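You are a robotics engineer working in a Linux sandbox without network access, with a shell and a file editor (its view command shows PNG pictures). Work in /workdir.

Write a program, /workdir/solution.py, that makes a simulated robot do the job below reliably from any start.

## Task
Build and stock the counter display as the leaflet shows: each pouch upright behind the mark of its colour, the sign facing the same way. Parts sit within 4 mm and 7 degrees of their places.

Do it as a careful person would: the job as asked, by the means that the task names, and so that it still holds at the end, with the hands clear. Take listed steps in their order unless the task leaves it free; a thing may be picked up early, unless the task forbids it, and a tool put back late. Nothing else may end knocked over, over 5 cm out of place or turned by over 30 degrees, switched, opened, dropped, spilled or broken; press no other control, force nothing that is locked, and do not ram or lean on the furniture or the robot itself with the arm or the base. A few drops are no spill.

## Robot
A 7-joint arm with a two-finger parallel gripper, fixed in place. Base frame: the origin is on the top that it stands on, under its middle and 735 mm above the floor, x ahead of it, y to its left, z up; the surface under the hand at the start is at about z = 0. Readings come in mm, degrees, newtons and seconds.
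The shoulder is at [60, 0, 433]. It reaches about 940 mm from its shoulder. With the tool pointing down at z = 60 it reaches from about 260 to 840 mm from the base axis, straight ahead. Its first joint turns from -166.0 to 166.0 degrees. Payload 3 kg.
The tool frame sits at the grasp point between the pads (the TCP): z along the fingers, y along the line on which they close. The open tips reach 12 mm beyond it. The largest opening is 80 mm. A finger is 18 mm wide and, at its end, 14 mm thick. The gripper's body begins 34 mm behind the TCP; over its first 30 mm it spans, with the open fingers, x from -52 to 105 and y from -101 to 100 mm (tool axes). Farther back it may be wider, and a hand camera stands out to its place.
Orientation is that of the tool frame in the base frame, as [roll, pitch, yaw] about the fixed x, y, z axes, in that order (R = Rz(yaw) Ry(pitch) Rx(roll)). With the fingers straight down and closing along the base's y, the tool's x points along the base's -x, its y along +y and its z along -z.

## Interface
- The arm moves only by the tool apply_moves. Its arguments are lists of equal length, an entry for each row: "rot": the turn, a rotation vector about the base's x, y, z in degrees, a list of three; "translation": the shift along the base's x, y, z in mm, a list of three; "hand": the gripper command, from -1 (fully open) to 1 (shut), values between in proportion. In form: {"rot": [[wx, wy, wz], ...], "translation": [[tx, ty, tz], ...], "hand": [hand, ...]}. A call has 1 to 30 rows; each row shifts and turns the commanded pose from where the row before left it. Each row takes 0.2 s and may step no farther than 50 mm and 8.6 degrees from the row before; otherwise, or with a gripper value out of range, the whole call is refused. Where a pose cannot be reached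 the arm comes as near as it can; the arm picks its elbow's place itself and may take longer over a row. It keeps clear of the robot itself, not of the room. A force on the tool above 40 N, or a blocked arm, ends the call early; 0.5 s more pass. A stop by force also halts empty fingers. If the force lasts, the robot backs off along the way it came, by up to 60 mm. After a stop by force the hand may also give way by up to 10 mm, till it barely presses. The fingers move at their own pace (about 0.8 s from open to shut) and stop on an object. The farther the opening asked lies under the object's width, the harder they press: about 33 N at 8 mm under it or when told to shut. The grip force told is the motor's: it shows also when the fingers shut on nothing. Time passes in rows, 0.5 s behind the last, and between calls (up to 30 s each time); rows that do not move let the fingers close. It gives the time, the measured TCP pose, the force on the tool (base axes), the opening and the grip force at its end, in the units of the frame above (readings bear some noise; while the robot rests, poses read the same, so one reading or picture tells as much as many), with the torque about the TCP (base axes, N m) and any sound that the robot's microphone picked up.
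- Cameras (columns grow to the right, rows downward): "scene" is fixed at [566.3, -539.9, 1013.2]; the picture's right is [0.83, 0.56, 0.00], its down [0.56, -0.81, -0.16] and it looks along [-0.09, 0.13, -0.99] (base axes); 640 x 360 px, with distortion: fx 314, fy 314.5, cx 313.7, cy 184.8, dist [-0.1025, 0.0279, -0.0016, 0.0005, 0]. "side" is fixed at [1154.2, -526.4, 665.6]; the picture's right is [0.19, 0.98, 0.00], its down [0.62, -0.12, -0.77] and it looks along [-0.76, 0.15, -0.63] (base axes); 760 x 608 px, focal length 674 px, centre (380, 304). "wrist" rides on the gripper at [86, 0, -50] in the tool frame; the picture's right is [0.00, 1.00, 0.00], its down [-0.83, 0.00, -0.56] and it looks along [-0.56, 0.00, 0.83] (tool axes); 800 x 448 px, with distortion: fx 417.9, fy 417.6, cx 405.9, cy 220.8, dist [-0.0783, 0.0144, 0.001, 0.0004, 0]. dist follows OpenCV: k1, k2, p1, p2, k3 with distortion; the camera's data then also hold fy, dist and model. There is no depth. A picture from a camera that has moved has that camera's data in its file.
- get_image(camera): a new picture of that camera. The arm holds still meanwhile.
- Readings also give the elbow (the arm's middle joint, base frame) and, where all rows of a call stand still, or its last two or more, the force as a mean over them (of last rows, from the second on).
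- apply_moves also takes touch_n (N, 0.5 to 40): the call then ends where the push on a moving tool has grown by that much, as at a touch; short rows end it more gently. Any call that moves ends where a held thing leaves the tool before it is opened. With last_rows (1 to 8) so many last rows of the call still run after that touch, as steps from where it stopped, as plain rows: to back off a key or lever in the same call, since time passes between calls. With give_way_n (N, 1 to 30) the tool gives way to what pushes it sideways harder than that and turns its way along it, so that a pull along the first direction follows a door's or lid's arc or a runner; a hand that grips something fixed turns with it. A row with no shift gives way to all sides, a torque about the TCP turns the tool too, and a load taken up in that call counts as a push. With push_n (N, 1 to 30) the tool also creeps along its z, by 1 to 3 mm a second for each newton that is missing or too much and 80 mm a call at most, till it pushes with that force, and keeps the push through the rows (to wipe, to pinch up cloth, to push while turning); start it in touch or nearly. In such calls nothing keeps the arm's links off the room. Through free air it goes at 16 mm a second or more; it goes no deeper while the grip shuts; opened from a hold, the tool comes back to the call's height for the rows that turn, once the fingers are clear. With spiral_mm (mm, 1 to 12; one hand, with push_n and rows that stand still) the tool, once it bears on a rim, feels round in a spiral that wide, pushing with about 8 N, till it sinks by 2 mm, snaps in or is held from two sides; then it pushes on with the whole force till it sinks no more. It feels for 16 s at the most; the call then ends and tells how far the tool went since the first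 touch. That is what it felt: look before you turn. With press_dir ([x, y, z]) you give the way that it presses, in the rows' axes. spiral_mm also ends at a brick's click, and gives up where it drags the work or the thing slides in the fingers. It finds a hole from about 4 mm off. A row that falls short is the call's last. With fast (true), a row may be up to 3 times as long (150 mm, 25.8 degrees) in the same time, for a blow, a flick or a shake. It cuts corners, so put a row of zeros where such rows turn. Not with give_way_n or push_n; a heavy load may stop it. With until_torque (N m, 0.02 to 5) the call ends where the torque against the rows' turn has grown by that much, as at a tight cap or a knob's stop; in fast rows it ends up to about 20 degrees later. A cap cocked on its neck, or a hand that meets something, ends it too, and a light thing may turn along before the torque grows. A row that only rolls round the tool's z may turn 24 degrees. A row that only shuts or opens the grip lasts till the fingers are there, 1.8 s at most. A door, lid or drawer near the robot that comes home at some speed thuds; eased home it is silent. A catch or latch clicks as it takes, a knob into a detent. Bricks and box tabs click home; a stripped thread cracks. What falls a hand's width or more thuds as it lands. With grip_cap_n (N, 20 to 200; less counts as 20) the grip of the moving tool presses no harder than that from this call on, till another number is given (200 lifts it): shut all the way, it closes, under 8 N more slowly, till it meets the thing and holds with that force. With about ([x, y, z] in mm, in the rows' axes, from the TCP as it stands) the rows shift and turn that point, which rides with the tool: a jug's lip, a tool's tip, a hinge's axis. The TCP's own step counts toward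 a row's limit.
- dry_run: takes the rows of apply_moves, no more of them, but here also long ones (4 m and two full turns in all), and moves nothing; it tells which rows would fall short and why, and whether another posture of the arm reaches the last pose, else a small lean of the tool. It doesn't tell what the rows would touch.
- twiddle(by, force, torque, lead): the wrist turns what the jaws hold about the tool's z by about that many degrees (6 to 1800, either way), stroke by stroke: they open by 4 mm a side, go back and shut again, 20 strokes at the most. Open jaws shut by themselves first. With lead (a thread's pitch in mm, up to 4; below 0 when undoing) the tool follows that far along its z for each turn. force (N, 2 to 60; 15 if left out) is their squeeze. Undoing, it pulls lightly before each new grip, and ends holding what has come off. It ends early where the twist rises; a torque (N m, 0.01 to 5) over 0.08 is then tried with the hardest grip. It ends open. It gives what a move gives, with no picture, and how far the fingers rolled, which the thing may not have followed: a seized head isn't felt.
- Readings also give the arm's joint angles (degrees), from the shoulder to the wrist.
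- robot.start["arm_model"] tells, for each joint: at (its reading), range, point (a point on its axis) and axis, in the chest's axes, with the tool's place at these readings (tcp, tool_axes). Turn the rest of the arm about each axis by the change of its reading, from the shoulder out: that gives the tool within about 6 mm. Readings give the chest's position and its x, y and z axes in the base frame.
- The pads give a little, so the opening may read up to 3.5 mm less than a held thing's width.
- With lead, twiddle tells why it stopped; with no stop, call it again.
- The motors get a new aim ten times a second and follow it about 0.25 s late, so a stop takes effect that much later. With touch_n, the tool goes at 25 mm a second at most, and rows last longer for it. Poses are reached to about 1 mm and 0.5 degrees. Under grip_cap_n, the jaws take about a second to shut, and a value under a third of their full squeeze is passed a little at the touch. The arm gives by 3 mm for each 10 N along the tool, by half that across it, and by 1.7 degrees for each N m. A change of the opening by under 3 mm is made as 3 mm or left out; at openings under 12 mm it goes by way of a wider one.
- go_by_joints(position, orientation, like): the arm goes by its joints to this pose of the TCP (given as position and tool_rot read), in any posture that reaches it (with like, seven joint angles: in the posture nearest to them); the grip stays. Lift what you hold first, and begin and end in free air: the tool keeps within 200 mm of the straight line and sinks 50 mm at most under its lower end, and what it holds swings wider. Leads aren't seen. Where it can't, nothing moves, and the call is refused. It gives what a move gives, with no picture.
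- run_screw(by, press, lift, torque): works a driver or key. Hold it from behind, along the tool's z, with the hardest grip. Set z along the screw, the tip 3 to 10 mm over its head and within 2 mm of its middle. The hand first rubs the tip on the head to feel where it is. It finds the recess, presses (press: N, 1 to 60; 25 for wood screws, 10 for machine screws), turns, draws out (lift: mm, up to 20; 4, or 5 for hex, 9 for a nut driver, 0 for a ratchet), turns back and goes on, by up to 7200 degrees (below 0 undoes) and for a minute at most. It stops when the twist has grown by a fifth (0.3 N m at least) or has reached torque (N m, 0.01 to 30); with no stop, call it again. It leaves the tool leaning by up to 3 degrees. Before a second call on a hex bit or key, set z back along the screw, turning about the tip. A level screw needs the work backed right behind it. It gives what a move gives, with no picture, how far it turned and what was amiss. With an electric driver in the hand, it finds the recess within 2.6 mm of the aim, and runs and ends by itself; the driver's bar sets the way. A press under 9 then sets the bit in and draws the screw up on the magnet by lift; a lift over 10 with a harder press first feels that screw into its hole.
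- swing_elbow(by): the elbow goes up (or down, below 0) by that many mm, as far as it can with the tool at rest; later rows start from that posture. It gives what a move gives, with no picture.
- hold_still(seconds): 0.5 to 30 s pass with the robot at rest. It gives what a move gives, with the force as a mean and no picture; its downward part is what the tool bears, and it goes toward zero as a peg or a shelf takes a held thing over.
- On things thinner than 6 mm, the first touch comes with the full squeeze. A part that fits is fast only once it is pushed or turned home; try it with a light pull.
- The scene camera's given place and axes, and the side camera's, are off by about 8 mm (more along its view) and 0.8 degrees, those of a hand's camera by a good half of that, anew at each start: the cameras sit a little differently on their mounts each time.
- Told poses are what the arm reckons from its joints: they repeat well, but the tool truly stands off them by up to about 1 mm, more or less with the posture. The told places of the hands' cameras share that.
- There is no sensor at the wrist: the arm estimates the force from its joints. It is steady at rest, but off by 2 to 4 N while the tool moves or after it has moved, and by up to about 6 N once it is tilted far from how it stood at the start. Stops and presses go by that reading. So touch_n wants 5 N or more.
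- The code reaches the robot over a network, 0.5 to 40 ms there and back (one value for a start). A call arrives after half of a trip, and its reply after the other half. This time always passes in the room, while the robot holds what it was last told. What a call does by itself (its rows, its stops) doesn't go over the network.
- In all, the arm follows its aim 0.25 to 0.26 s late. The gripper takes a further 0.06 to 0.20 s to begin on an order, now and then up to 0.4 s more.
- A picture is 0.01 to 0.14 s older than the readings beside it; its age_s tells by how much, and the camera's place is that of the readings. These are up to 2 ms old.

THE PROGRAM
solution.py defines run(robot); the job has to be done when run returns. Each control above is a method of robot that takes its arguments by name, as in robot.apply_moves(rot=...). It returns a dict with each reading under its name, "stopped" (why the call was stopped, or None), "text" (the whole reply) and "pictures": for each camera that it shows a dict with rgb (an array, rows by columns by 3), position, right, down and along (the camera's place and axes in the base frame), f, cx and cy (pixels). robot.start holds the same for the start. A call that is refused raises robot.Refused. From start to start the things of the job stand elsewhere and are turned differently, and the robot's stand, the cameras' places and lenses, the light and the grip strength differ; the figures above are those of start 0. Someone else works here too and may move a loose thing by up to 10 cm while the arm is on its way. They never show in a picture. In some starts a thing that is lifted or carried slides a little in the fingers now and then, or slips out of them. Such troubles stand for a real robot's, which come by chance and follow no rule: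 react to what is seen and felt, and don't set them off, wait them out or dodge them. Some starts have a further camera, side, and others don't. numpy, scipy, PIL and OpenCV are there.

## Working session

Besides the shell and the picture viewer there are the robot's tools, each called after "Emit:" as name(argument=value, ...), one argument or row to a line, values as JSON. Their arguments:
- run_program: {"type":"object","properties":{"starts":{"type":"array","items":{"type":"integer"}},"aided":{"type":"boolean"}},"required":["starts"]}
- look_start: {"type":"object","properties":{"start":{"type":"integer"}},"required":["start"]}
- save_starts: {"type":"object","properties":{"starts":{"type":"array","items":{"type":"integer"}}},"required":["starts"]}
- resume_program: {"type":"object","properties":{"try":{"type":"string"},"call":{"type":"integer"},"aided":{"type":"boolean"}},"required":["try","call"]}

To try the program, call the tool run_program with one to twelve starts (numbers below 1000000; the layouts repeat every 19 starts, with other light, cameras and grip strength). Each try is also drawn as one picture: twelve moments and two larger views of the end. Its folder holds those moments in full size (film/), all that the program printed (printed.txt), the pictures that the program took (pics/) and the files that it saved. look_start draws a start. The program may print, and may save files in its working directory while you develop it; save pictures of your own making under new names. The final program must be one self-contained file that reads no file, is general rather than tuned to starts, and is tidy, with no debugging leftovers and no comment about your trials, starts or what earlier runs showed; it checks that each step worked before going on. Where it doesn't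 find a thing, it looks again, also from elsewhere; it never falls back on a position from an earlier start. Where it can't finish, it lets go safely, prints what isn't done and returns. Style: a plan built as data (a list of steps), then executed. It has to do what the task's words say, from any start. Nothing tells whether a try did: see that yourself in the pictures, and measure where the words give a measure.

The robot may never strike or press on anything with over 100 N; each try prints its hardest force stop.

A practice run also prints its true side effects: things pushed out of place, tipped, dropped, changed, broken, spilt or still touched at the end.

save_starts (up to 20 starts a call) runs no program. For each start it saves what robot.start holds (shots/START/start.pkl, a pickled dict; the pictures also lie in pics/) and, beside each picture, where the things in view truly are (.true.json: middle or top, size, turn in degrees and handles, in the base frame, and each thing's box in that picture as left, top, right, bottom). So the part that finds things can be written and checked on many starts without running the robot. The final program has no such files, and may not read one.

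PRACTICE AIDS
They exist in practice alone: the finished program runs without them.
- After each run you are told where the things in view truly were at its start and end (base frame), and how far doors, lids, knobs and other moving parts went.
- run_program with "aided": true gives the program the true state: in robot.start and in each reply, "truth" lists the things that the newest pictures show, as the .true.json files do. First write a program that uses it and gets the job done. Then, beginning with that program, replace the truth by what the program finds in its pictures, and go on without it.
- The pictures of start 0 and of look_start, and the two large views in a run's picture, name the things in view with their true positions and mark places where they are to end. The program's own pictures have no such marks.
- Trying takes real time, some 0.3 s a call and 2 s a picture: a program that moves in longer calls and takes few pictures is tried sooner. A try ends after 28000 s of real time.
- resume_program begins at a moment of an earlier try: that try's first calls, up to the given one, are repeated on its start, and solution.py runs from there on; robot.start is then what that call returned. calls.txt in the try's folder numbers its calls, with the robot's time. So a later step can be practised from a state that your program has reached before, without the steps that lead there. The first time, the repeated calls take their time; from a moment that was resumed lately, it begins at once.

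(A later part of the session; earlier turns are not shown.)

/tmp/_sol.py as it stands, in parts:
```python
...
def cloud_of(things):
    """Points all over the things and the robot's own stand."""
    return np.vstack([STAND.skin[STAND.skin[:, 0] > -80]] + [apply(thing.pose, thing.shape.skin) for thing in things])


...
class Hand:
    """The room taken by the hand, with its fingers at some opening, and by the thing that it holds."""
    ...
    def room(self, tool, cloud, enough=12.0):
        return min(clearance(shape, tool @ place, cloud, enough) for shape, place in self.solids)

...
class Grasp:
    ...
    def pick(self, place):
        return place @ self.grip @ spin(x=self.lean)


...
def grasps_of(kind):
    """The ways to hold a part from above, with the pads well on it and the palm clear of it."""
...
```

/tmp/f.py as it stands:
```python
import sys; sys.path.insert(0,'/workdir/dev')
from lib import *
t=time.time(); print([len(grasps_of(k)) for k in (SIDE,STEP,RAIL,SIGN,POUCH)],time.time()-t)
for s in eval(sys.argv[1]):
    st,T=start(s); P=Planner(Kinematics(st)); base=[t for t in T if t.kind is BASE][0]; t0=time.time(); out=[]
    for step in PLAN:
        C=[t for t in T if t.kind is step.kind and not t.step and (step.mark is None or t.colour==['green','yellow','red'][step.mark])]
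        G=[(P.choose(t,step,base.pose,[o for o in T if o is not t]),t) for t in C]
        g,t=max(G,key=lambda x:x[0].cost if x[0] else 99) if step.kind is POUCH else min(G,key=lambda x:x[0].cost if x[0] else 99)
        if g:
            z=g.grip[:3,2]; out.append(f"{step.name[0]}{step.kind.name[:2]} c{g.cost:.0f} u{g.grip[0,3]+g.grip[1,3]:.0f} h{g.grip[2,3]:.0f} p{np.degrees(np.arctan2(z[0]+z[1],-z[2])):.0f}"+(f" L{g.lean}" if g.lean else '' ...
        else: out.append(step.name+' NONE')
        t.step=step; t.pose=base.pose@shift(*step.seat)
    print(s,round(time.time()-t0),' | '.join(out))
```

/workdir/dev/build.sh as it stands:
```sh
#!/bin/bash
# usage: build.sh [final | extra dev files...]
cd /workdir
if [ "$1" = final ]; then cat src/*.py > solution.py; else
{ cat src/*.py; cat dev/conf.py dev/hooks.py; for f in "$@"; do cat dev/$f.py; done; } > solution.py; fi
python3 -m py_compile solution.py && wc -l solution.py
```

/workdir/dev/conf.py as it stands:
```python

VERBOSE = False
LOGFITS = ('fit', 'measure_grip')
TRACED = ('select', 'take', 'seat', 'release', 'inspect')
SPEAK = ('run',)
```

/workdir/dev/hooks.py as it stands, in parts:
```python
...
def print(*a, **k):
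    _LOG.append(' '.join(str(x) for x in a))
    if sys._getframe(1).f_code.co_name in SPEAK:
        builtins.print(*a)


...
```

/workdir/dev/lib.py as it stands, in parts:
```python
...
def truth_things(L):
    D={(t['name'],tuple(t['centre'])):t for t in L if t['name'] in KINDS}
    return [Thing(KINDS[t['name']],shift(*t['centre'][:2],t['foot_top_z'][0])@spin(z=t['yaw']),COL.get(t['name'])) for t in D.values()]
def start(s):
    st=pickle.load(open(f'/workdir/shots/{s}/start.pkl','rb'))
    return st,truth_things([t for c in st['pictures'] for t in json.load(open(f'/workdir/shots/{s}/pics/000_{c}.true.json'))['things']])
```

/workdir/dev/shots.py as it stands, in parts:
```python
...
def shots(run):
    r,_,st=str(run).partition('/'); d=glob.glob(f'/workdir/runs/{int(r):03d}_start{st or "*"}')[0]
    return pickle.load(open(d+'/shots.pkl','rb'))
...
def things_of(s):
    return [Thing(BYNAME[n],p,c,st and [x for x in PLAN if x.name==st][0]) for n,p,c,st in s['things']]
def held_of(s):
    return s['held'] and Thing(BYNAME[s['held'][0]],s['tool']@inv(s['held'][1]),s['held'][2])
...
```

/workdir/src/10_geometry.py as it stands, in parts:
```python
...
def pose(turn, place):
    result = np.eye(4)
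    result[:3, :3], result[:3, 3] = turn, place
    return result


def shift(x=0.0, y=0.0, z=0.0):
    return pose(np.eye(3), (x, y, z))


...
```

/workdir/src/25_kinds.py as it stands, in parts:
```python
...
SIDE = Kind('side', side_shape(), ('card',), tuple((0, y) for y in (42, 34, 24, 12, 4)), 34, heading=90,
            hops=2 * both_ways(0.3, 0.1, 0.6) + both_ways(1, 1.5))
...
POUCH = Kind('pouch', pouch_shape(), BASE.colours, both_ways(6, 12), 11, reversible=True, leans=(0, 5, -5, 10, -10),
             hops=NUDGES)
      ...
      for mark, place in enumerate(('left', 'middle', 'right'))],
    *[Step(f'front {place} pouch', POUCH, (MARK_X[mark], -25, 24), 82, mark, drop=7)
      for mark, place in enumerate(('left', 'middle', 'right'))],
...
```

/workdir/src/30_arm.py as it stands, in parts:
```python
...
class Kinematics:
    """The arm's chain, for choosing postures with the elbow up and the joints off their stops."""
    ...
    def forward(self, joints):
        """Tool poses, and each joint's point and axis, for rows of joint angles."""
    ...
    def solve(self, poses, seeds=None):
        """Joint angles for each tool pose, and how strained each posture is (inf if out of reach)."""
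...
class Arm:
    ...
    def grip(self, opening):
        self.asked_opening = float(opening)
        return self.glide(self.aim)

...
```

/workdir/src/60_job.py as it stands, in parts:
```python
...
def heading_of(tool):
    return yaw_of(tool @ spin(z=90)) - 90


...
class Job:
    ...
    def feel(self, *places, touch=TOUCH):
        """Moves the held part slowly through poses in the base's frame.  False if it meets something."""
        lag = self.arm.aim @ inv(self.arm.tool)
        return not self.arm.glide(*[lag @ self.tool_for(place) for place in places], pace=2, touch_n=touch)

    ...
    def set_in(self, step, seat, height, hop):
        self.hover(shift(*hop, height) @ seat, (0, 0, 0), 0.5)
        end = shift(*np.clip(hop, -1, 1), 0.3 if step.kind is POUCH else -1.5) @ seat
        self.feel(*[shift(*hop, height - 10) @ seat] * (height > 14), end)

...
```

```bash
cd /workdir; sed -i 's/82, mark, drop=7)/82, mark, drop=14)/' src/25_kinds.py; python3 - <<'E'
p='src/60_job.py'; s=open(p).read()
s=s.replace("self.feel(*[shift(*hop, height - 10) @ seat] * (height > 14), end)","self.feel(*([shift(*hop, height - 10) @ seat] if height > 14 else []), end)")
open(p,'w').write(s)
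E
grep -v "fit \|held " runs/011_start3/log.txt | cut -c1-170 | tail -12;  grep "held.*pouch" runs/011_start3/log.txt | cut -c1-100; dev/build.sh aided
```

```text
    grasp [ 0.    0.   94.92] z [-0.26  0.   -0.97] x [-0.97  0.    0.26] lean 0 cost 4.5 at [216.25 258.29   5.09] seat [-59.1   9.   64. ] cpu 2.6
[327] t=420.5 take
[348] t=443.7 seat back left pouch
  [359] apply_moves t=457.0 p=[595.9, 71.3, 235.4] F=[1.0, 1.7, 0.0] o=1.3 j=[9, 22, 0, 118, -6, 54, -17] stop=stopped in row 6: the force on the tool changed by as much 
   hop (0, 0) [ 0.77  0.11 77.66  0.28 -0.07  0.16]
^^^
  File "solution.py", line 1012, in set_in
    self.feel(*[shift(*hop, height - 10) @ seat] * (height > 14), end)
               ~~~~~~~~~~~~~~~~~~~~~~~~~~~~~~~~~~^~~~~~~~~~~~~~~
TypeError: can't multiply sequence by non-int of type 'numpy.bool'

END calls 366 pics 74 time 461.7 cpu 49
    held lime pouch v70 off [ 0.27 -1.    0.02] tilt 0 o=1.3
    held lime pouch v71 off [ 0.3  -0.71  0.32] tilt 0 o=1.3
    held lime pouch v72 off [ 0.54 -0.5   0.42] tilt 0 o=1.3
    held lime pouch v73 off [ 0.63 -1.06  0.42] tilt 0 o=1.3
1225 solution.py
```

Emit:
run_program(
  starts=[4,5,6,7,8,9],
  aided=true,
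)

```text
start 4: the program ran to its end; ended at 784 s after 588 calls; force stops 0; side effects: none; picture: runs/012_start4/film.png
truly, at the start (base frame, mm): display base middle [401.0, 373.0, 12.0], turned 98.0 degrees; display side middle [707.0, 257.0, 90.0], turned 180.0 degrees; display side middle [617.0, 257.0, 90.0], turned 180.0 degrees; blue step block middle [66.0, 490.0, 37.0], turned -178.0 degrees; pink rail middle [658.0, 470.0, 24.0], turned 180.0 degrees; pink rail middle [658.0, 430.0, 24.0], turned 180.0 degrees; pink rail middle [658.0, 390.0, 24.0], turned 180.0 degrees; yellow sign board middle [658.0, 350.0, 40.0], turned 180.0 degrees; chilli pouch middle [149.0, 430.0, 52.0], turned -178.0 degrees; lime pouch middle [69.0, 427.0, 52.0], turned -178.0 degrees; cheese pouch middle [-11.0, 424.0, 52.0], turned -178.0 degrees; cheese pouch middle [152.0, 350.0, 52.0], turned -178.0 degrees; chilli pouch middle [72.0, 347.0, 52.0], turned -178.0 degrees; lime pouch middle [-8.0, 344.0, 52.0], turned -178.0 degrees; pouch tray middle [70.0, 382.0, 13.0], turned -178.0 degrees
truly, at the end (base frame, mm): display base middle [400.0, 373.0, 12.0], turned 98.0 degrees; display side middle [387.0, 467.0, 94.0], turned 98.0 degrees; display side middle [414.0, 279.0, 94.0], turned 98.0 degrees; blue step block middle [393.0, 372.0, 47.0], turned 98.0 degrees; pink rail middle [440.0, 379.0, 48.0], turned 98.0 degrees; pink rail middle [408.0, 375.0, 88.0], turned 98.0 degrees; pink rail middle [376.0, 370.0, 123.0], turned 98.0 degrees; yellow sign board middle [360.0, 367.0, 176.0], turned 98.0 degrees; chilli pouch middle [383.0, 431.0, 110.0], turned 98.0 degrees; lime pouch middle [400.0, 315.0, 110.0], turned -82.0 degrees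; cheese pouch middle [391.0, 370.0, 110.0], turned 98.0 degrees; cheese pouch middle [424.0, 378.0, 70.0], turned 98.0 degrees; chilli pouch middle [415.0, 435.0, 70.0], turned 98.0 degrees; lime pouch middle [432.0, 318.0, 70.0], turned 98.0 degrees; counter display leaflet middle [421.0, 40.0, 133.0], turned 178.0 degrees
    held lime pouch v68 off [-2.25 -0.28  1.3 ] tilt 1 o=1.2
    held lime pouch v69 off [-2.74 -0.21  1.3 ] tilt 1 o=1.2
    held lime pouch v70 off [-3.28  0.18  1.41] tilt 1 o=1.2
    held chilli pouch v87 off [3.32 0.31 0.09] tilt 0 o=0.9
    held chilli pouch v88 off [3.04 0.66 0.39] tilt 0 o=0.9
    held chilli pouch v89 off [3.22 0.07 0.01] tilt 0 o=0.9
END calls 588 pics 126 time 783.5 cpu 89

start 5: the program ran to its end; ended at 782 s after 558 calls; force stops 0; side effects: none; picture: runs/012_start5/film.png
truly, at the start (base frame, mm): display base middle [542.0, 20.0, 12.0], turned -46.0 degrees; display side middle [685.0, -317.0, 90.0], turned 129.0 degrees; display side middle [627.0, -247.0, 90.0], turned 129.0 degrees; blue step block middle [358.0, 319.0, 37.0], turned -27.0 degrees; pink rail middle [817.0, -143.0, 24.0], turned 129.0 degrees; pink rail middle [786.0, -168.0, 24.0], turned 129.0 degrees; pink rail middle [755.0, -193.0, 24.0], turned 129.0 degrees; yellow sign board middle [725.0, -219.0, 40.0], turned 129.0 degrees; chilli pouch middle [417.0, 234.0, 52.0], turned 151.0 degrees; lime pouch middle [347.0, 273.0, 52.0], turned 151.0 degrees; cheese pouch middle [276.0, 311.0, 52.0], turned 151.0 degrees; cheese pouch middle [378.0, 164.0, 52.0], turned 151.0 degrees; chilli pouch middle [308.0, 202.0, 52.0], turned 151.0 degrees; lime pouch middle [238.0, 241.0, 52.0], turned 151.0 degrees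; pouch tray middle [325.0, 233.0, 13.0], turned 151.0 degrees
truly, at the end (base frame, mm): display base middle [542.0, 20.0, 12.0], turned -46.0 degrees; display side middle [608.0, -49.0, 94.0], turned -46.0 degrees; display side middle [476.0, 87.0, 94.0], turned -46.0 degrees; blue step block middle [548.0, 26.0, 47.0], turned -46.0 degrees; pink rail middle [514.0, -9.0, 48.0], turned -46.0 degrees; pink rail middle [535.0, 13.0, 88.0], turned 134.0 degrees; pink rail middle [559.0, 35.0, 123.0], turned 134.0 degrees; yellow sign board middle [570.0, 46.0, 176.0], turned -46.0 degrees; chilli pouch middle [564.0, -38.0, 70.0], turned 134.0 degrees; lime pouch middle [484.0, 45.0, 70.0], turned 134.0 degrees; cheese pouch middle [548.0, 27.0, 110.0], turned 134.0 degrees; cheese pouch middle [524.0, 4.0, 70.0], turned 134.0 degrees; chilli pouch middle [590.0, -16.0, 110.0], turned -46.0 degrees; lime pouch middle [508.0, 68.0, 110.0], turned -46.0 degrees
    moved v96 call 448 lime pouch [484.0, 45.0, 70.0] yaw 134.0 tilt 0 from [508.0, 68.0, 110.0] yaw -46.0
    held cheese pouch v101 off [2.97 0.1  0.8 ] tilt 0 o=1.3
    held cheese pouch v102 off [2.6  0.13 0.79] tilt 0 o=1.3
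    held cheese pouch v103 off [2.75 0.19 1.19] tilt 1 o=1.3
    moved v104 call 486 cheese pouch [524.0, 4.0, 70.0] yaw 134.0 tilt 0 from [548.0, 27.0, 110.0] yaw 134.0
    held chilli pouch v111 off [2.94 0.17 0.31] tilt 0 o=1.3
END calls 558 pics 121 time 782.2 cpu 98

start 6: the program ran to its end; ended at 748 s after 543 calls; force stops 0; side effects: cd sign is still touched; picture: runs/012_start6/film.png
truly, at the start (base frame, mm): display base middle [349.0, -387.0, 12.0], turned 74.0 degrees; display side middle [-16.0, -275.0, 90.0], turned 11.0 degrees; display side middle [73.0, -259.0, 90.0], turned 11.0 degrees; blue step block middle [597.0, -469.0, 37.0], turned -10.0 degrees; pink rail middle [73.0, -475.0, 24.0], turned 11.0 degrees; pink rail middle [65.0, -436.0, 24.0], turned 11.0 degrees; pink rail middle [58.0, -397.0, 24.0], turned 11.0 degrees; yellow sign board middle [51.0, -357.0, 40.0], turned 11.0 degrees; chilli pouch middle [529.0, -393.0, 52.0], turned -10.0 degrees; lime pouch middle [608.0, -407.0, 52.0], turned -10.0 degrees; cheese pouch middle [686.0, -420.0, 52.0], turned -10.0 degrees; cheese pouch middle [542.0, -314.0, 52.0], turned -10.0 degrees; chilli pouch middle [621.0, -328.0, 52.0], turned -10.0 degrees; lime pouch middle [700.0, -341.0, 52.0], turned -10.0 degrees; counter display leaflet middle [456.0, -42.0, 133.0], turned -7.0 degrees; pouch tray middle [615.0, -362.0, 13.0], turned -10.0 degrees
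truly, at the end (base frame, mm): display base middle [348.0, -387.0, 12.0], turned 74.0 degrees; display side middle [322.0, -478.0, 94.0], turned 74.0 degrees; display side middle [374.0, -295.0, 94.0], turned 74.0 degrees; blue step block middle [341.0, -384.0, 47.0], turned 74.0 degrees; pink rail middle [387.0, -397.0, 48.0], turned -106.0 degrees; pink rail middle [355.0, -389.0, 88.0], turned -106.0 degrees; pink rail middle [324.0, -381.0, 123.0], turned 74.0 degrees; yellow sign board middle [310.0, -375.0, 238.0], turned 74.0 degrees; chilli pouch middle [388.0, -340.0, 70.0], turned -106.0 degrees; lime pouch middle [323.0, -442.0, 110.0], turned 74.0 degrees; cheese pouch middle [372.0, -395.0, 70.0], turned -106.0 degrees; cheese pouch middle [340.0, -386.0, 110.0], turned 74.0 degrees; chilli pouch middle [357.0, -326.0, 110.0], turned 74.0 degrees; lime pouch middle [357.0, -449.0, 70.0], turned 74.0 degrees; display parts tray middle [50.0, -353.0, 13.0], turned 11.0 degrees; pouch tray middle [615.0, -362.0, 13.0], turned -10.0 degrees
    held chilli pouch v83 off [ 2.58 -0.68  0.39] tilt 0 o=1.1
    held lime pouch v91 off [ 2.73 -0.52  0.2 ] tilt 0 o=1.1
    moved v95 call 442 lime pouch [357.0, -449.0, 70.0] yaw 74.0 tilt 0 from [323.0, -442.0, 110.0] yaw 74.0
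    moved v103 call 480 cheese pouch [373.0, -394.0, 70.0] yaw -106.0 tilt 0 from [340.0, -386.0, 110.0] yaw 74.0
    held chilli pouch v110 off [2.55 0.48 0.62] tilt 0 o=1.1
    moved v111 call 517 chilli pouch [388.0, -340.0, 70.0] yaw -106.0 tilt 0 from [357.0, -326.0, 110.0] yaw 74.0
    self.measure_display([view], needed=aside)
    ~~~~~~~~~~~~~~~~~~~~^^^^^^^^^^^^^^^^^^^^^^
  File "solution.py", line 930, in measure_display
    raise Trouble('the display is not where it was')
<run_path>.Trouble: the display is not where it was

END calls 543 pics 117 time 748.2 cpu 92

start 7: the program ran to its end; ended at 159 s after 113 calls; force stops 0; side effects: cd side0 is still touched; picture: runs/012_start7/film.png
truly, at the start (base frame, mm): display base middle [432.0, -337.0, 12.0], turned -110.0 degrees; display side middle [69.0, -267.0, 90.0], turned 7.0 degrees; display side middle [158.0, -255.0, 90.0], turned 7.0 degrees; blue step block middle [716.0, -491.0, 37.0], turned 1.0 degrees; pink rail middle [146.0, -472.0, 24.0], turned 7.0 degrees; pink rail middle [141.0, -432.0, 24.0], turned 7.0 degrees; pink rail middle [136.0, -393.0, 24.0], turned 7.0 degrees; yellow sign board middle [131.0, -353.0, 40.0], turned 7.0 degrees; chilli pouch middle [635.0, -430.0, 52.0], turned 1.0 degrees; lime pouch middle [715.0, -428.0, 52.0], turned 1.0 degrees; cheese pouch middle [795.0, -427.0, 52.0], turned 1.0 degrees; cheese pouch middle [633.0, -350.0, 52.0], turned 1.0 degrees; chilli pouch middle [713.0, -348.0, 52.0], turned 1.0 degrees; lime pouch middle [793.0, -347.0, 52.0], turned 1.0 degrees; counter display leaflet middle [444.0, -53.0, 133.0], turned 2.0 degrees; pouch tray middle [714.0, -383.0, 13.0], turned 1.0 degrees
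truly, at the end (base frame, mm): display base middle [432.0, -337.0, 12.0], turned -110.0 degrees; display side middle [68.0, -292.0, 320.0], turned 8.0 degrees; display side middle [464.0, -247.0, 94.0], turned -110.0 degrees; blue step block middle [716.0, -491.0, 37.0], turned 1.0 degrees; pink rail middle [146.0, -472.0, 24.0], turned 8.0 degrees; pink rail middle [141.0, -432.0, 24.0], turned 8.0 degrees; pink rail middle [136.0, -393.0, 24.0], turned 8.0 degrees; yellow sign board middle [131.0, -353.0, 40.0], turned 8.0 degrees; chilli pouch middle [635.0, -430.0, 52.0], turned 1.0 degrees; lime pouch middle [715.0, -428.0, 52.0], turned 1.0 degrees; cheese pouch middle [795.0, -427.0, 52.0], turned 1.0 degrees; cheese pouch middle [633.0, -350.0, 52.0], turned 1.0 degrees; chilli pouch middle [713.0, -348.0, 52.0], turned 1.0 degrees; lime pouch middle [793.0, -347.0, 52.0], turned 1.0 degrees; display parts tray middle [130.0, -348.0, 13.0], turned 8.0 degrees
    held display side v21 off [-1.74  2.15 -0.64] tilt 0 o=5.6
    held display side v22 off [-1.38  2.11 -1.44] tilt 1 o=5.6
)
    ~~~~~~~~~~~^^^^^^^^^^^^^^^^^^^^^^^^^^^^^^^^^^^^^^^^^^^^^^^^^^^^^^^^^^^
  File "solution.py", line 888, in travel
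    raise Trouble(f'a swing was stopped: {stopped}')
<run_path>.Trouble: a swing was stopped: it found no way there; nothing moved

END calls 113 pics 28 time 158.9 cpu 15

start 8: the program ran to its end; ended at 543 s after 438 calls; force stops 0; side effects: cd yellow1 is still touched; picture: runs/012_start8/film.png
truly, at the start (base frame, mm): display base middle [435.0, -295.0, 12.0], turned 0.0 degrees; display side middle [111.0, -221.0, 90.0], turned -1.0 degrees; display side middle [201.0, -222.0, 90.0], turned -1.0 degrees; blue step block middle [703.0, -400.0, 37.0], turned -2.0 degrees; pink rail middle [158.0, -434.0, 24.0], turned -1.0 degrees; pink rail middle [158.0, -394.0, 24.0], turned -1.0 degrees; pink rail middle [159.0, -354.0, 24.0], turned -1.0 degrees; yellow sign board middle [159.0, -314.0, 40.0], turned -1.0 degrees; chilli pouch middle [625.0, -334.0, 52.0], turned -2.0 degrees; lime pouch middle [705.0, -337.0, 52.0], turned -2.0 degrees; cheese pouch middle [785.0, -339.0, 52.0], turned -2.0 degrees; cheese pouch middle [628.0, -254.0, 52.0], turned -2.0 degrees; chilli pouch middle [708.0, -257.0, 52.0], turned -2.0 degrees; lime pouch middle [800.0, -259.0, 52.0], turned -1.0 degrees; counter display leaflet middle [454.0, 12.0, 133.0], turned 13.0 degrees; pouch tray middle [706.0, -292.0, 13.0], turned -2.0 degrees
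truly, at the end (base frame, mm): display base middle [435.0, -295.0, 12.0], turned 0.0 degrees; display side middle [111.0, -221.0, 90.0], turned -1.0 degrees; display side middle [342.0, -294.0, 94.0], turned 0.0 degrees; blue step block middle [435.0, -287.0, 47.0], turned 0.0 degrees; pink rail middle [436.0, -335.0, 45.0], turned 0.0 degrees; pink rail middle [436.0, -303.0, 85.0], turned 0.0 degrees; pink rail middle [438.0, -271.0, 109.0], turned 0.0 degrees; yellow sign board middle [159.0, -314.0, 40.0], turned -1.0 degrees; chilli pouch middle [625.0, -334.0, 52.0], turned -2.0 degrees; lime pouch middle [705.0, -337.0, 52.0], turned -2.0 degrees; cheese pouch middle [785.0, -339.0, 52.0], turned -2.0 degrees; cheese pouch middle [432.0, -287.0, 114.0], turned 0.0 degrees; chilli pouch middle [708.0, -257.0, 52.0], turned -2.0 degrees; lime pouch middle [374.0, -286.0, 110.0], turned 0.0 degrees; counter display leaflet middle [454.0, 12.0, 133.0], turned 13.0 degrees; pouch tray middle [706.0, -292.0, 13.0], turned -2.0 degrees
    held display side v27 off [ -0.89   1.03 -78.63] tilt 0 o=0.0
    held display side v28 off [-190.32    1.22 -194.96] tilt 0 o=0.0
    held display side v29 off [-191.29    1.68  -19.78] tilt 0 o=0.0
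    held display side v30 off [-189.73    1.58    1.2 ] tilt 0 o=0.0
    moved v63 call 304 pink rail [438.0, -271.0, 109.0] yaw 0.0 tilt 9 from [435.0, -303.0, 85.0] yaw 0.0
    held cheese pouch v76 off [ 0.2   0.31 -4.78] tilt 1 o=1.1
p)
    ~~~~~~~~~^^^^^^^^^^^^^
  File "solution.py", line 1176, in wrapped
    r = f(self, *a, **k)
  File "solution.py", line 1036, in seat
    raise Trouble(f'the {step.name} will not go in')
<run_path>.Trouble: the back middle pouch will not go in

END calls 438 pics 86 time 543.2 cpu 58

start 9: the program ran to its end; ended at 475 s after 353 calls; force stops 0; side effects: cd yellow0 is still touched; picture: runs/012_start9/film.png
truly, at the start (base frame, mm): display base middle [444.0, -316.0, 12.0], turned 19.0 degrees; display side middle [108.0, -255.0, 90.0], turned 1.0 degrees; display side middle [198.0, -254.0, 90.0], turned 1.0 degrees; blue step block middle [733.0, -431.0, 37.0], turned -1.0 degrees; pink rail middle [160.0, -468.0, 24.0], turned 1.0 degrees; pink rail middle [159.0, -428.0, 24.0], turned 1.0 degrees; pink rail middle [159.0, -388.0, 24.0], turned 1.0 degrees; yellow sign board middle [159.0, -348.0, 40.0], turned 1.0 degrees; chilli pouch middle [654.0, -367.0, 52.0], turned -1.0 degrees; lime pouch middle [734.0, -368.0, 52.0], turned -1.0 degrees; cheese pouch middle [814.0, -369.0, 52.0], turned -1.0 degrees; cheese pouch middle [655.0, -287.0, 52.0], turned -1.0 degrees; chilli pouch middle [735.0, -288.0, 52.0], turned -1.0 degrees; lime pouch middle [815.0, -289.0, 52.0], turned -1.0 degrees; counter display leaflet middle [473.0, -36.0, 133.0], turned -8.0 degrees
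truly, at the end (base frame, mm): display base middle [444.0, -316.0, 12.0], turned 19.0 degrees; display side middle [534.0, -284.0, 94.0], turned 19.0 degrees; display side middle [355.0, -347.0, 94.0], turned 20.0 degrees; blue step block middle [443.0, -309.0, 47.0], turned 20.0 degrees; pink rail middle [459.0, -353.0, 48.0], turned 19.0 degrees; pink rail middle [447.0, -324.0, 88.0], turned 19.0 degrees; pink rail middle [436.0, -294.0, 123.0], turned 19.0 degrees; yellow sign board middle [159.0, -348.0, 40.0], turned 1.0 degrees; chilli pouch middle [654.0, -367.0, 52.0], turned -1.0 degrees; lime pouch middle [734.0, -368.0, 52.0], turned -1.0 degrees; cheese pouch middle [442.0, -307.0, 252.0], turned 19.0 degrees; cheese pouch middle [655.0, -287.0, 52.0], turned -1.0 degrees; chilli pouch middle [735.0, -288.0, 52.0], turned -1.0 degrees; lime pouch middle [385.0, -327.0, 110.0], turned 20.0 degrees; counter display leaflet middle [473.0, -36.0, 133.0], turned -8.0 degrees; display parts tray middle [159.0, -343.0, 13.0], turned 1.0 degrees
    self.measure_display([view], needed=aside)
    ~~~~~~~~~~~~~~~~~~~~^^^^^^^^^^^^^^^^^^^^^^
  File "solution.py", line 930, in measure_display
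    raise Trouble('the display is not where it was')
<run_path>.Trouble: the display is not where it was

END calls 353 pics 77 time 474.7 cpu 54
```

```bash
cd /workdir; ls runs | tail -8; echo; for s in 4 5 6 7 8 9; do echo "== $s"; grep "EVENT" runs/012_start$s/log.txt | cut -c1-130 | grep -v "70.0\] yaw" | head -14; done; echo; grep -n "v2[3-8]\|^\[1[0-3]" runs/012_start8/log.txt | cut -c1-190 | head -40
```

```text
011_start3
011_start4
012_start4
012_start5
012_start6
012_start7
012_start8
012_start9

== 4
EVENT     held lime pouch v68 off [-2.25 -0.28  1.3 ] tilt 1 o=1.2
EVENT     held lime pouch v69 off [-2.74 -0.21  1.3 ] tilt 1 o=1.2
EVENT     held lime pouch v70 off [-3.28  0.18  1.41] tilt 1 o=1.2
EVENT     held chilli pouch v87 off [3.32 0.31 0.09] tilt 0 o=0.9
EVENT     held chilli pouch v88 off [3.04 0.66 0.39] tilt 0 o=0.9
EVENT     held chilli pouch v89 off [3.22 0.07 0.01] tilt 0 o=0.9
EVENT     held chilli pouch v91 off [2.71 0.75 0.1 ] tilt 0 o=0.9
EVENT     held chilli pouch v92 off [3.22 0.1  0.01] tilt 0 o=0.9
== 5
EVENT     held cheese pouch v101 off [2.97 0.1  0.8 ] tilt 0 o=1.3
EVENT     held cheese pouch v102 off [2.6  0.13 0.79] tilt 0 o=1.3
EVENT     held cheese pouch v103 off [2.75 0.19 1.19] tilt 1 o=1.3
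EVENT     held chilli pouch v111 off [2.94 0.17 0.31] tilt 0 o=1.3
== 6
EVENT     held chilli pouch v83 off [ 2.58 -0.68  0.39] tilt 0 o=1.1
EVENT     held lime pouch v91 off [ 2.73 -0.52  0.2 ] tilt 0 o=1.1
EVENT     held chilli pouch v110 off [2.55 0.48 0.62] tilt 0 o=1.1
== 7
EVENT     held display side v21 off [-1.74  2.15 -0.64] tilt 0 o=5.6
EVENT     held display side v22 off [-1.38  2.11 -1.44] tilt 1 o=5.6
== 8
EVENT     held display side v27 off [ -0.89   1.03 -78.63] tilt 0 o=0.0
EVENT     held display side v28 off [-190.32    1.22 -194.96] tilt 0 o=0.0
EVENT     held display side v29 off [-191.29    1.68  -19.78] tilt 0 o=0.0
EVENT     held display side v30 off [-189.73    1.58    1.2 ] tilt 0 o=0.0
EVENT     moved v63 call 304 pink rail [438.0, -271.0, 109.0] yaw 0.0 tilt 9 from [435.0, -303.0, 85.0] yaw 0.0
EVENT     held cheese pouch v76 off [ 0.2   0.31 -4.78] tilt 1 o=1.1
EVENT     held cheese pouch v77 off [ 0.3  -0.39 -4.38] tilt 1 o=1.1
EVENT     held cheese pouch v78 off [-0.11  0.55 -4.88] tilt 1 o=1.1
EVENT     held cheese pouch v79 off [ 0.42 -0.32 -5.24] tilt 1 o=1.1
EVENT     held cheese pouch v80 off [-0.3  -0.35 -4.78] tilt 0 o=1.1
EVENT     held cheese pouch v81 off [-0.49  0.26 -4.66] tilt 0 o=1.1
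EVENT     held cheese pouch v82 off [-0.28  0.45 -4.74] tilt 1 o=1.1
EVENT     held cheese pouch v83 off [-0.8   0.23 -4.68] tilt 0 o=1.1
EVENT     held cheese pouch v84 off [-0.79  0.25 -4.57] tilt 0 o=1.1
== 9

55:EVENT     held display side v27 off [ -0.89   1.03 -78.63] tilt 0 o=0.0
58:[118] t=152.4 seat right side
60:EVENT     held display side v28 off [-190.32    1.22 -194.96] tilt 0 o=0.0
73:[136] t=174.8 release
74:[138] t=177.6 inspect
```

```bash
cd /workdir; python3 dev/shots.py 12/8 3 0.6 0 24 25 26 27 28 29; cp /tmp/v.png /tmp/a.png; python3 dev/shots.py 12/9 3 0.6 1 75 76 76; cp /tmp/v.png /tmp/b.png; python3 dev/shots.py 12/6 3 0.6 1 114 115 116; python3 -c "
import cv2,numpy as np
cv2.imwrite('/tmp/v.png',np.vstack([cv2.imread(f) for f in ('/tmp/a.png','/tmp/b.png','/tmp/v.png')]))"; tail -12 runs/012_start9/log.txt | cut -c1-170 | head -5;  tail -12 runs/012_start6/log.txt | cut -c1-170 | head -5
```

```text
    fit fit ['pouch'] v[72, 73] d=[ 0.23 -1.07 -1.09 -0.01  0.07 -0.49] s=0.58 n=99 sd=[0.19 0.1  0.14 0.19 0.26 0.22]
    held cheese pouch v75 off [0.16 0.6  0.92] tilt 0 o=1.2
[348] t=466.8 seat back middle pouch
    held cheese pouch v76 off [-0.01  0.58  1.09] tilt 0 o=1.2
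    fit fit ['base'] v[76] d=[-0.49 -0.53 -0.28 -0.01  0.08  0.12] s=1.00 n=36 sd=[0.34 0.37 0.46 0.27 0.25 0.22]
[538] t=741.7 seat sign
    held yellow sign board v116 off [ 0.08  0.83 -0.95] tilt 0 o=5.6
    fit measure_grip ['sign'] v[116] d=[-0.   -0.75 -0.24 -0.09  0.09 -0.07] s=0.97 n=38 sd=[0.6  0.16 0.32 0.49 0.28 0.04]
    fit measure_grip ['sign'] v[116] d=[ 0.01 -0.81 -1.11 -0.14 -0.75 -0.  ] s=0.97 n=36 sd=[3.   0.19 0.53 0.58 0.55 0.05]
    fit fit ['base'] v[116] d=[-0.22 -0.01 -0.02  0.01 -0.   -0.  ] s=1.00 n=36 sd=[0.33 0.23 0.56 0.29 0.27 0.13]
```

View /tmp/v.png

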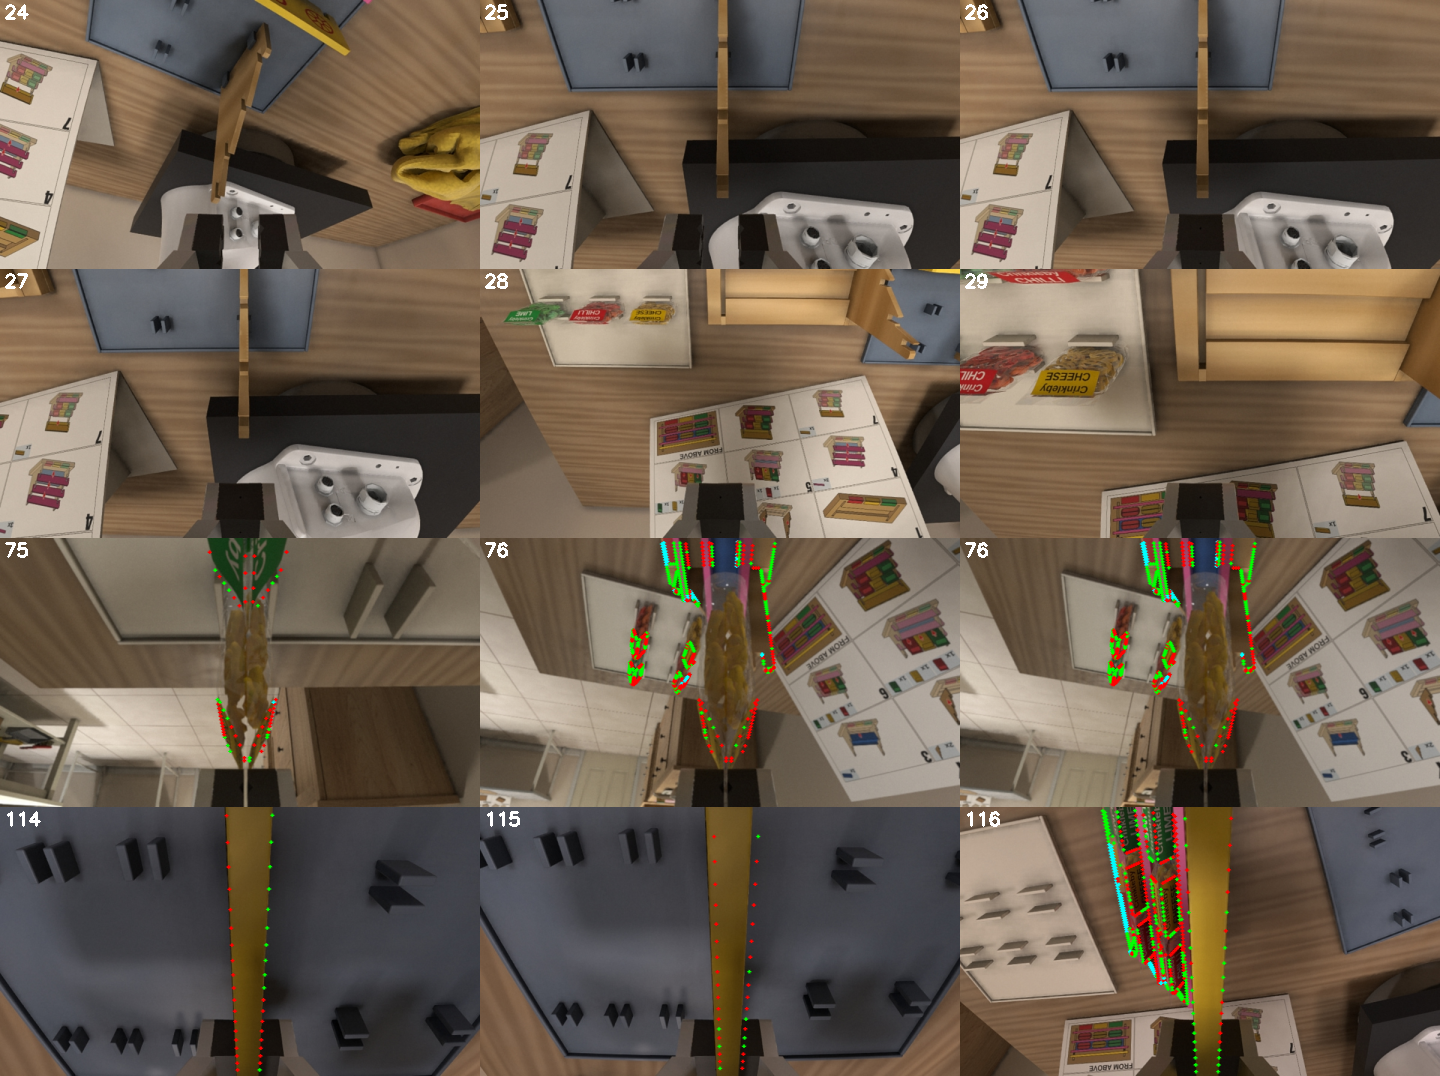

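```bash
cd /workdir; sed -n 44,57p runs/012_start8/log.txt | cut -c1-230; sed -n 108,117p runs/012_start8/calls.txt; echo; tail -16 runs/012_start7/log.txt | cut -c1-230; grep -h "stop=stopped" runs/012_start*/log.txt | sed 's/.*stop=//' | cut -c1-14,18-60 | sort | uniq -c | sort -rn | head
```

```text
    grasp [  0.  42. 146.] z [ 0.  0. -1.] x [-0. -1. -0.] lean 0 cost 2.6 at [ 111.46 -221.97    6.16] seat [95.2  0.  10. ] cpu 0.9
[99] t=128.3 take
    fit fit ['side'] v[24] d=[ 0.26  0.04  0.38  0.13  0.01 -0.08] s=0.89 n=241 sd=[0.12 0.23 0.22 0.16 0.08 0.08]
  [104] apply_moves t=142.2 p=[112.2, -180.3, 208.4] F=[1.2, -0.3, 2.0] o=14.5 j=[-147, -6, 66, 164, -164, -20, -5] stop=None ["out of reach, approached as far as the arm can: row 2 (row 2: the arm would meet the robot's body; sho
    fit fit ['side'] v[24, 25] d=[-0.19  0.13 -0.03  0.09 -0.05 -0.08] s=0.88 n=338 sd=[0.03 0.08 0.13 0.09 0.05 0.06]
  [107] apply_moves t=144.3 p=[112.1, -180.3, 208.6] F=[0.9, -0.2, 2.0] o=14.5 j=[-147, -6, 66, 164, -164, -20, -5] stop=None ["out of reach, approached as far as the arm can: row 1 (row 1: the arm would meet the robot's body; sho
  [108] apply_moves t=145.0 p=[112.1, -180.3, 208.6] F=[0.9, -0.2, 2.0] o=14.5 j=[-147, -6, 66, 164, -164, -20, -5] stop=None ["out of reach, approached as far as the arm can: row 1 (row 1: the arm would meet the robot's body; sho
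  [109] apply_moves t=145.7 p=[112.1, -180.3, 208.6] F=[0.9, -0.3, 1.8] o=14.5 j=[-147, -6, 66, 164, -164, -20, -5] stop=None ["out of reach, approached as far as the arm can: row 1 (row 1: the arm would meet the robot's body; sho
  [110] apply_moves t=146.4 p=[112.1, -180.3, 208.6] F=[0.9, -0.3, 2.1] o=14.5 j=[-147, -6, 66, 164, -164, -20, -5] stop=None ["out of reach, approached as far as the arm can: row 1 (row 1: the arm would meet the robot's body; sho
  [111] apply_moves t=147.1 p=[112.1, -180.3, 208.6] F=[1.0, -0.2, 1.8] o=14.5 j=[-147, -6, 66, 164, -164, -20, -5] stop=None ["out of reach, approached as far as the arm can: row 1 (row 1: the arm would meet the robot's body; sho
  [112] apply_moves t=147.9 p=[112.1, -180.3, 208.6] F=[1.1, -0.3, 2.0] o=14.5 j=[-147, -6, 66, 164, -164, -20, -5] stop=None ["out of reach, approached as far as the arm can: row 1 (row 1: the arm would meet the robot's body; sho
EVENT     held display side v27 off [ -0.89   1.03 -78.63] tilt 0 o=0.0
    fit measure_grip ['side'] v[27] d=[-0.48 -0.34 -0.27  0.05 -0.1  -0.21] s=0.50 n=75 sd=[0.3  0.13 0.54 0.25 0.37 0.3 ]
    fit measure_grip ['side'] v[27] d=[ -5.04  -0.19   0.59  -0.17 -11.8   -0.2 ] s=0.50 n=103 sd=[0.52 0.12 0.51 0.2  0.28 0.33]
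108 145.0 s apply_moves
109 145.7 s apply_moves
110 146.4 s apply_moves
111 147.1 s apply_moves
112 147.9 s apply_moves
113 148.8 s apply_moves
114 149.8 s hold_still
115 149.8 s get_image
116 151.4 s apply_moves
117 152.4 s hold_still

[96] t=135.8 select right side
    grasp [ 0.   4.  95.5] z [ 0.    0.37 -0.93] x [0.   0.93 0.37] lean 0 cost 5.8 at [  66.88 -268.49    6.51] seat [95.2  0.  10. ] cpu 1.1
[96] t=135.8 take
    fit fit ['side'] v[24] d=[-0.09  0.31  0.01 -0.04  0.14  0.16] s=0.89 n=221 sd=[0.06 0.1  0.47 0.1  0.06 0.09]
    fit fit ['side'] v[24, 25] d=[ 0.62 -1.05  0.52 -0.04  0.11 -0.27] s=0.81 n=422 sd=[0.03 0.06 0.13 0.03 0.02 0.05]
    held display side v27 off [ 0.46  1.87 -1.01] tilt 0 o=5.6
    fit measure_grip ['side'] v[27] d=[ 0.47 -1.24  0.21  0.04  0.24  0.09] s=0.91 n=101 sd=[0.23 0.08 0.55 0.07 0.06 0.08]
    fit measure_grip ['side'] v[27] d=[ 0.   -1.17  1.36  0.1   0.3   0.03] s=0.84 n=114 sd=[1.17 0.05 2.88 0.05 0.05 0.06]
[111] t=155.8 seat right side
)
    ~~~~~~~~~~~^^^^^^^^^^^^^^^^^^^^^^^^^^^^^^^^^^^^^^^^^^^^^^^^^^^^^^^^^^^
  File "solution.py", line 888, in travel
    raise Trouble(f'a swing was stopped: {stopped}')
<run_path>.Trouble: a swing was stopped: it found no way there; nothing moved

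END calls 113 pics 28 time 158.9 cpu 15
     21 stopped in row: the force on the tool changed by as much 
     21 stopped in row the force on the tool changed by as much a
```

```bash
cd /workdir; sed -n 98,106p runs/012_start8/calls.txt | tr '\n' ';'; echo; grep "^  \[104\]" runs/012_start8/log.txt | cut -c100-900; python3 - <<'E'
import sys; sys.path.insert(0,'dev')
from shots import *
st,_=start(8); K=Kinematics(st)
print(K.low,K.high); 
S=shots('12/8')
for n in (23,24,25):
    T=S[n]['tool']; print(n,T[:3,3],T[:3,2],heading_of(T),K.solve([T]))
side=[t for t in things_of(S[25]) if t.kind is SIDE and not t.step][0]
g=[g for g in grasps_of(SIDE) if np.allclose(g.grip[:3,3],(0,42,146),atol=.1) and np.allclose(g.grip[:3,0],(0,-1,0),atol=.01)][0]
for z in (0,22,52,100):
    T=shift(z=z)@g.pick(side.pose); print(z,T[:3,3],K.solve([T]), Hand().room(T,cloud_of([]),100))
j=np.array([[-147, -6, 66, 164, -164, -20, -5.]]); T,P,A=K.forward(j); print(T[0,:3,3],P[0])
j=K.solve([g.pick(side.pose)])[0]; T,P,A=K.forward(j); print(T[0,:3,3],P[0])
E
```

```text
98 128.3 s hold_still;99 128.3 s get_image;100 134.9 s go_by_joints;101 135.9 s hold_still;102 135.9 s get_image;103 140.8 s go_by_joints;104 142.2 s apply_moves;105 143.2 s hold_still;106 143.2 s get_image;
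, -164, -20, -5] stop=None ["out of reach, approached as far as the arm can: row 2 (row 2: the arm would meet the robot's body; short by 4.0 mm and 0.0 degrees)"]
[-164.  -99. -164.    6. -164.  -33. -209.] [164.  99. 164. 174. 164. 179. 119.]
23 [ 332.3 -286.9  287.2] [-0.1   0.09 -0.99] -39.69999999999996 (array([[-46.21,  -8.3 ,  -0.  , 150.6 ,  -1.24,  45.45,  -5.58]]), array([0.]))
24 [ 146.8 -288.3  246.7] [-0.13  0.24 -0.96] -240.9277314913231 (array([[ -72.01,  -13.32,   -0.01,  162.97,   -4.11,   46.26, -187.84]]), array([0.4]))
25 [ 112.1 -180.3  208.6] [-0.  0. -1.] 89.00017453301382 (array([[ -46.24,  -56.23,  -73.54,  188.58,  -79.31,   54.35, -125.1 ]]), array([inf]))
0 [ 112.38 -180.08  152.48] (array([[ -62.84,   10.23,  -23.94,  164.16, -147.91,   -7.8 ,  -27.42]]), array([0.86])) 38.5716368434215
22 [ 112.38 -180.08  174.48] (array([[ -78.48,  -13.34,   31.78,  187.65,   61.45,    8.04, -197.73]]), array([inf])) 47.04900264446289
52 [ 112.38 -180.08  204.48] (array([[ -94.87,  -42.69,   59.56,  189.39,   69.36,   38.75, -196.92]]), array([inf])) 47.060381224223946
100 [ 112.38 -180.08  252.48] (array([[ -97.54,  -76.51,   62.83,  189.53,   65.17,   72.45, -195.52]]), array([inf])) 47.04917769953613
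[ 108.6  -175.55  208.37] [[  60.     -0.2   432.9 ]
 [  60.     -0.2   432.9 ]
 [  87.75   17.82  747.17]
 [ 100.83  -63.56  750.74]
 [  99.72 -265.95  414.14]
 [  99.72 -265.95  414.14]
 [ 108.98 -176.93  308.36]]
[ 112.38 -180.08  152.48] [[  60.     -0.2   432.9 ]
 [  60.     -0.2   432.9 ]
 [  85.59  -50.08  743.89]
 [  89.69 -131.39  730.56]
 [  70.68 -258.09  359.28]
 [  70.68 -258.09  359.28]
 [ 112.42 -180.3   252.48]]
```

View /workdir/runs/012_start8/film.png

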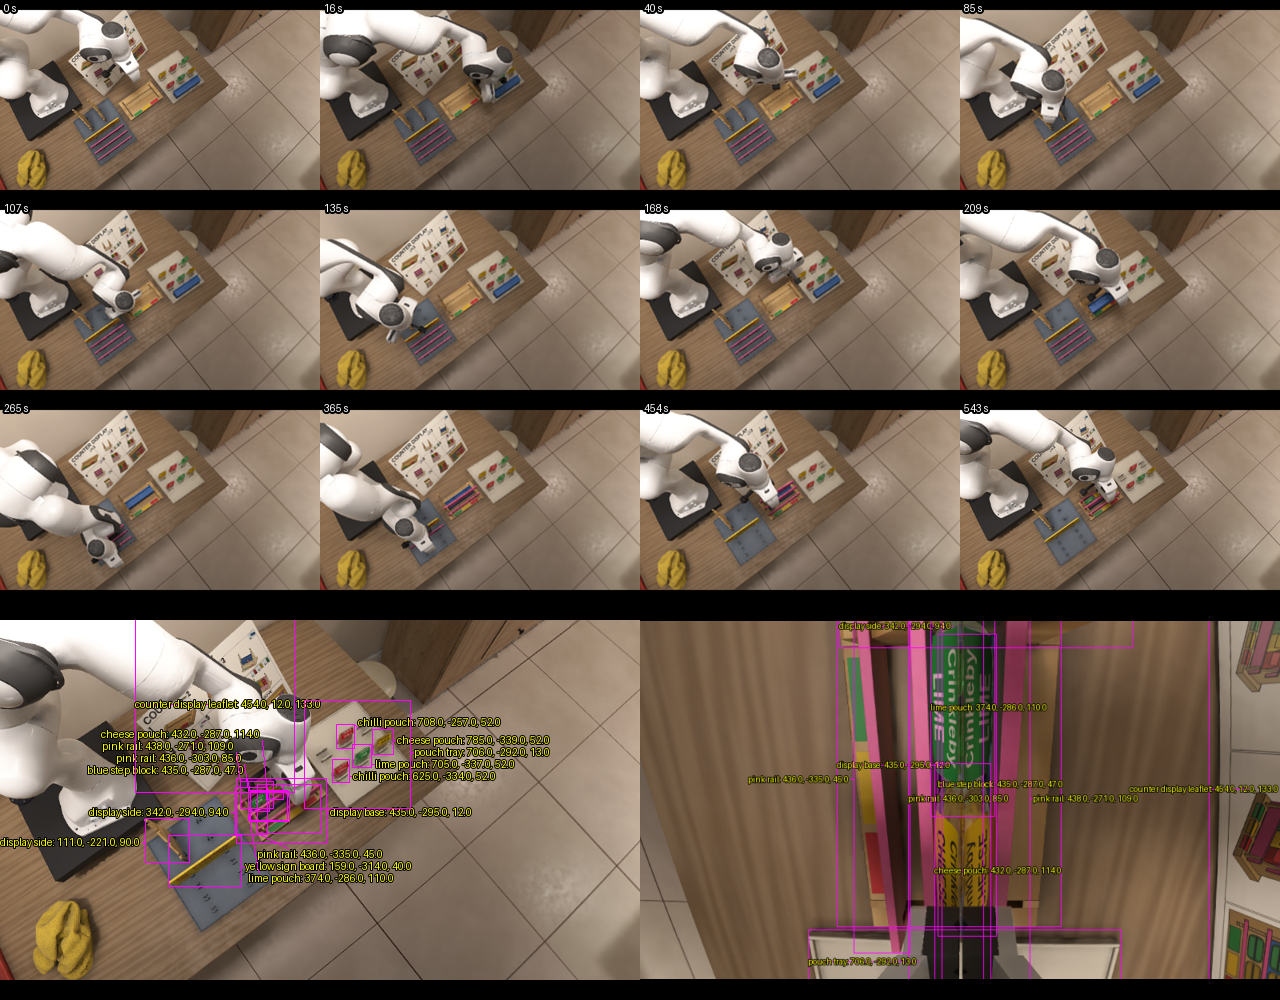

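```bash
cd /workdir; python3 - <<'E'
import sys; sys.path.insert(0,'dev')
from shots import *
st,T=start(8); print([t.pose[:2,3] for t in T if t.kind is POUCH])
for run in ('12/4','12/5','12/6','12/8','12/9','11/1','11/3'):
    S=shots(run); out=[]
    for i,s in enumerate(S):
        if s['held'] and s['held'][0]=='pouch' and s['stack'][1]=='take':
            h=held_of(s); T=[t for t in truth_things(S[i-1]['truth']) if t.kind is POUCH]
            if not T: continue
            est=min([t for t in things_of(S[i-1]) if t.kind is POUCH],key=lambda t:np.linalg.norm(t.middle-h.middle))
            tr=min(T,key=lambda t:np.linalg.norm(t.middle-h.middle))
            out.append(f"v{i} {est.colour[0]} "+str(np.round(est.pose[:3,:3].T@(tr.middle-est.middle),1)))
    print(run,' '.join(out))
E
grep -A8 "take" runs/012_start8/log.txt | grep -B7 "v76" | cut -c1-150; python3 dev/shots.py 12/4 2 1.2 1 64 65 83 84
```

```text
[array([ 625., -334.]), array([ 705., -337.]), array([ 785., -339.]), array([ 628., -254.]), array([ 708., -257.]), array([ 800., -259.])]
12/4 v67 g [-1.8  0.2  0.6] v75 y [0.1 0.2 0.6] v86 r [ 2.2 -0.2 -0.1] v97 g [-0.2  0.6  0.7] v105 y [ 0.5 -0.3  0.6] v113 r [0.4 0.2 0.4]
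12/5 v67 g [0.  0.4 0.1] v76 y [ 0.6 -0.5  0.7] v84 r [ 0.2 -0.   0.7] v92 g [ 0.1 -0.   0.8] v100 y [2.4 0.7 0.7] v108 r [1.9 0.4 0.2]
12/6 v67 g [ 0.7 -0.   0.3] v75 y [-0.4 -0.9  0.4] v83 r [ 2.7 -0.8  0.2] v91 g [ 2.9 -0.5  0. ] v99 y [ 0.3 -0.6  0.3] v107 r [ 2.2 -0.5  0.2]
12/8 v67 g [-0.1  0.3  1.4] v75 y [0.4 0.3 0.5]
12/9 v67 g [0.  0.9 1.4] v75 y [0.2 0.8 1.1]
11/1 v68 g [-0.3  0.6  0.9] v76 y [0.1 0.7 0. ] v84 r [0.2 0.4 0.7]
11/3 v70 g [ 0.1 -0.2 -0. ]
    fit fit ['base'] v[69] d=[ 0.81  0.21 -0.41 -0.01 -0.04 -0.02] s=0.97 n=138 sd=[0.09 0.06 0.22 0.22 0.13 0.04]
--
[349] t=456.3 take
    fit fit ['pouch'] v[72] d=[-0.12  1.91  0.01 -0.03  0.01  0.01] s=0.67 n=36 sd=[0.27 0.21 0.55 0.29 0.29 0.48]
    fit fit ['pouch'] v[72, 73] d=[-0.48 -1.2  -0.49  0.    0.05  0.09] s=0.69 n=108 sd=[0.24 0.12 0.3  0.24 0.27 0.23]
    held cheese pouch v75 off [-0.27 -0.27  1.83] tilt 0 o=1.2
[366] t=475.7 seat back middle pouch
EVENT     held cheese pouch v76 off [ 0.2   0.31 -4.78] tilt 1 o=1.1
```

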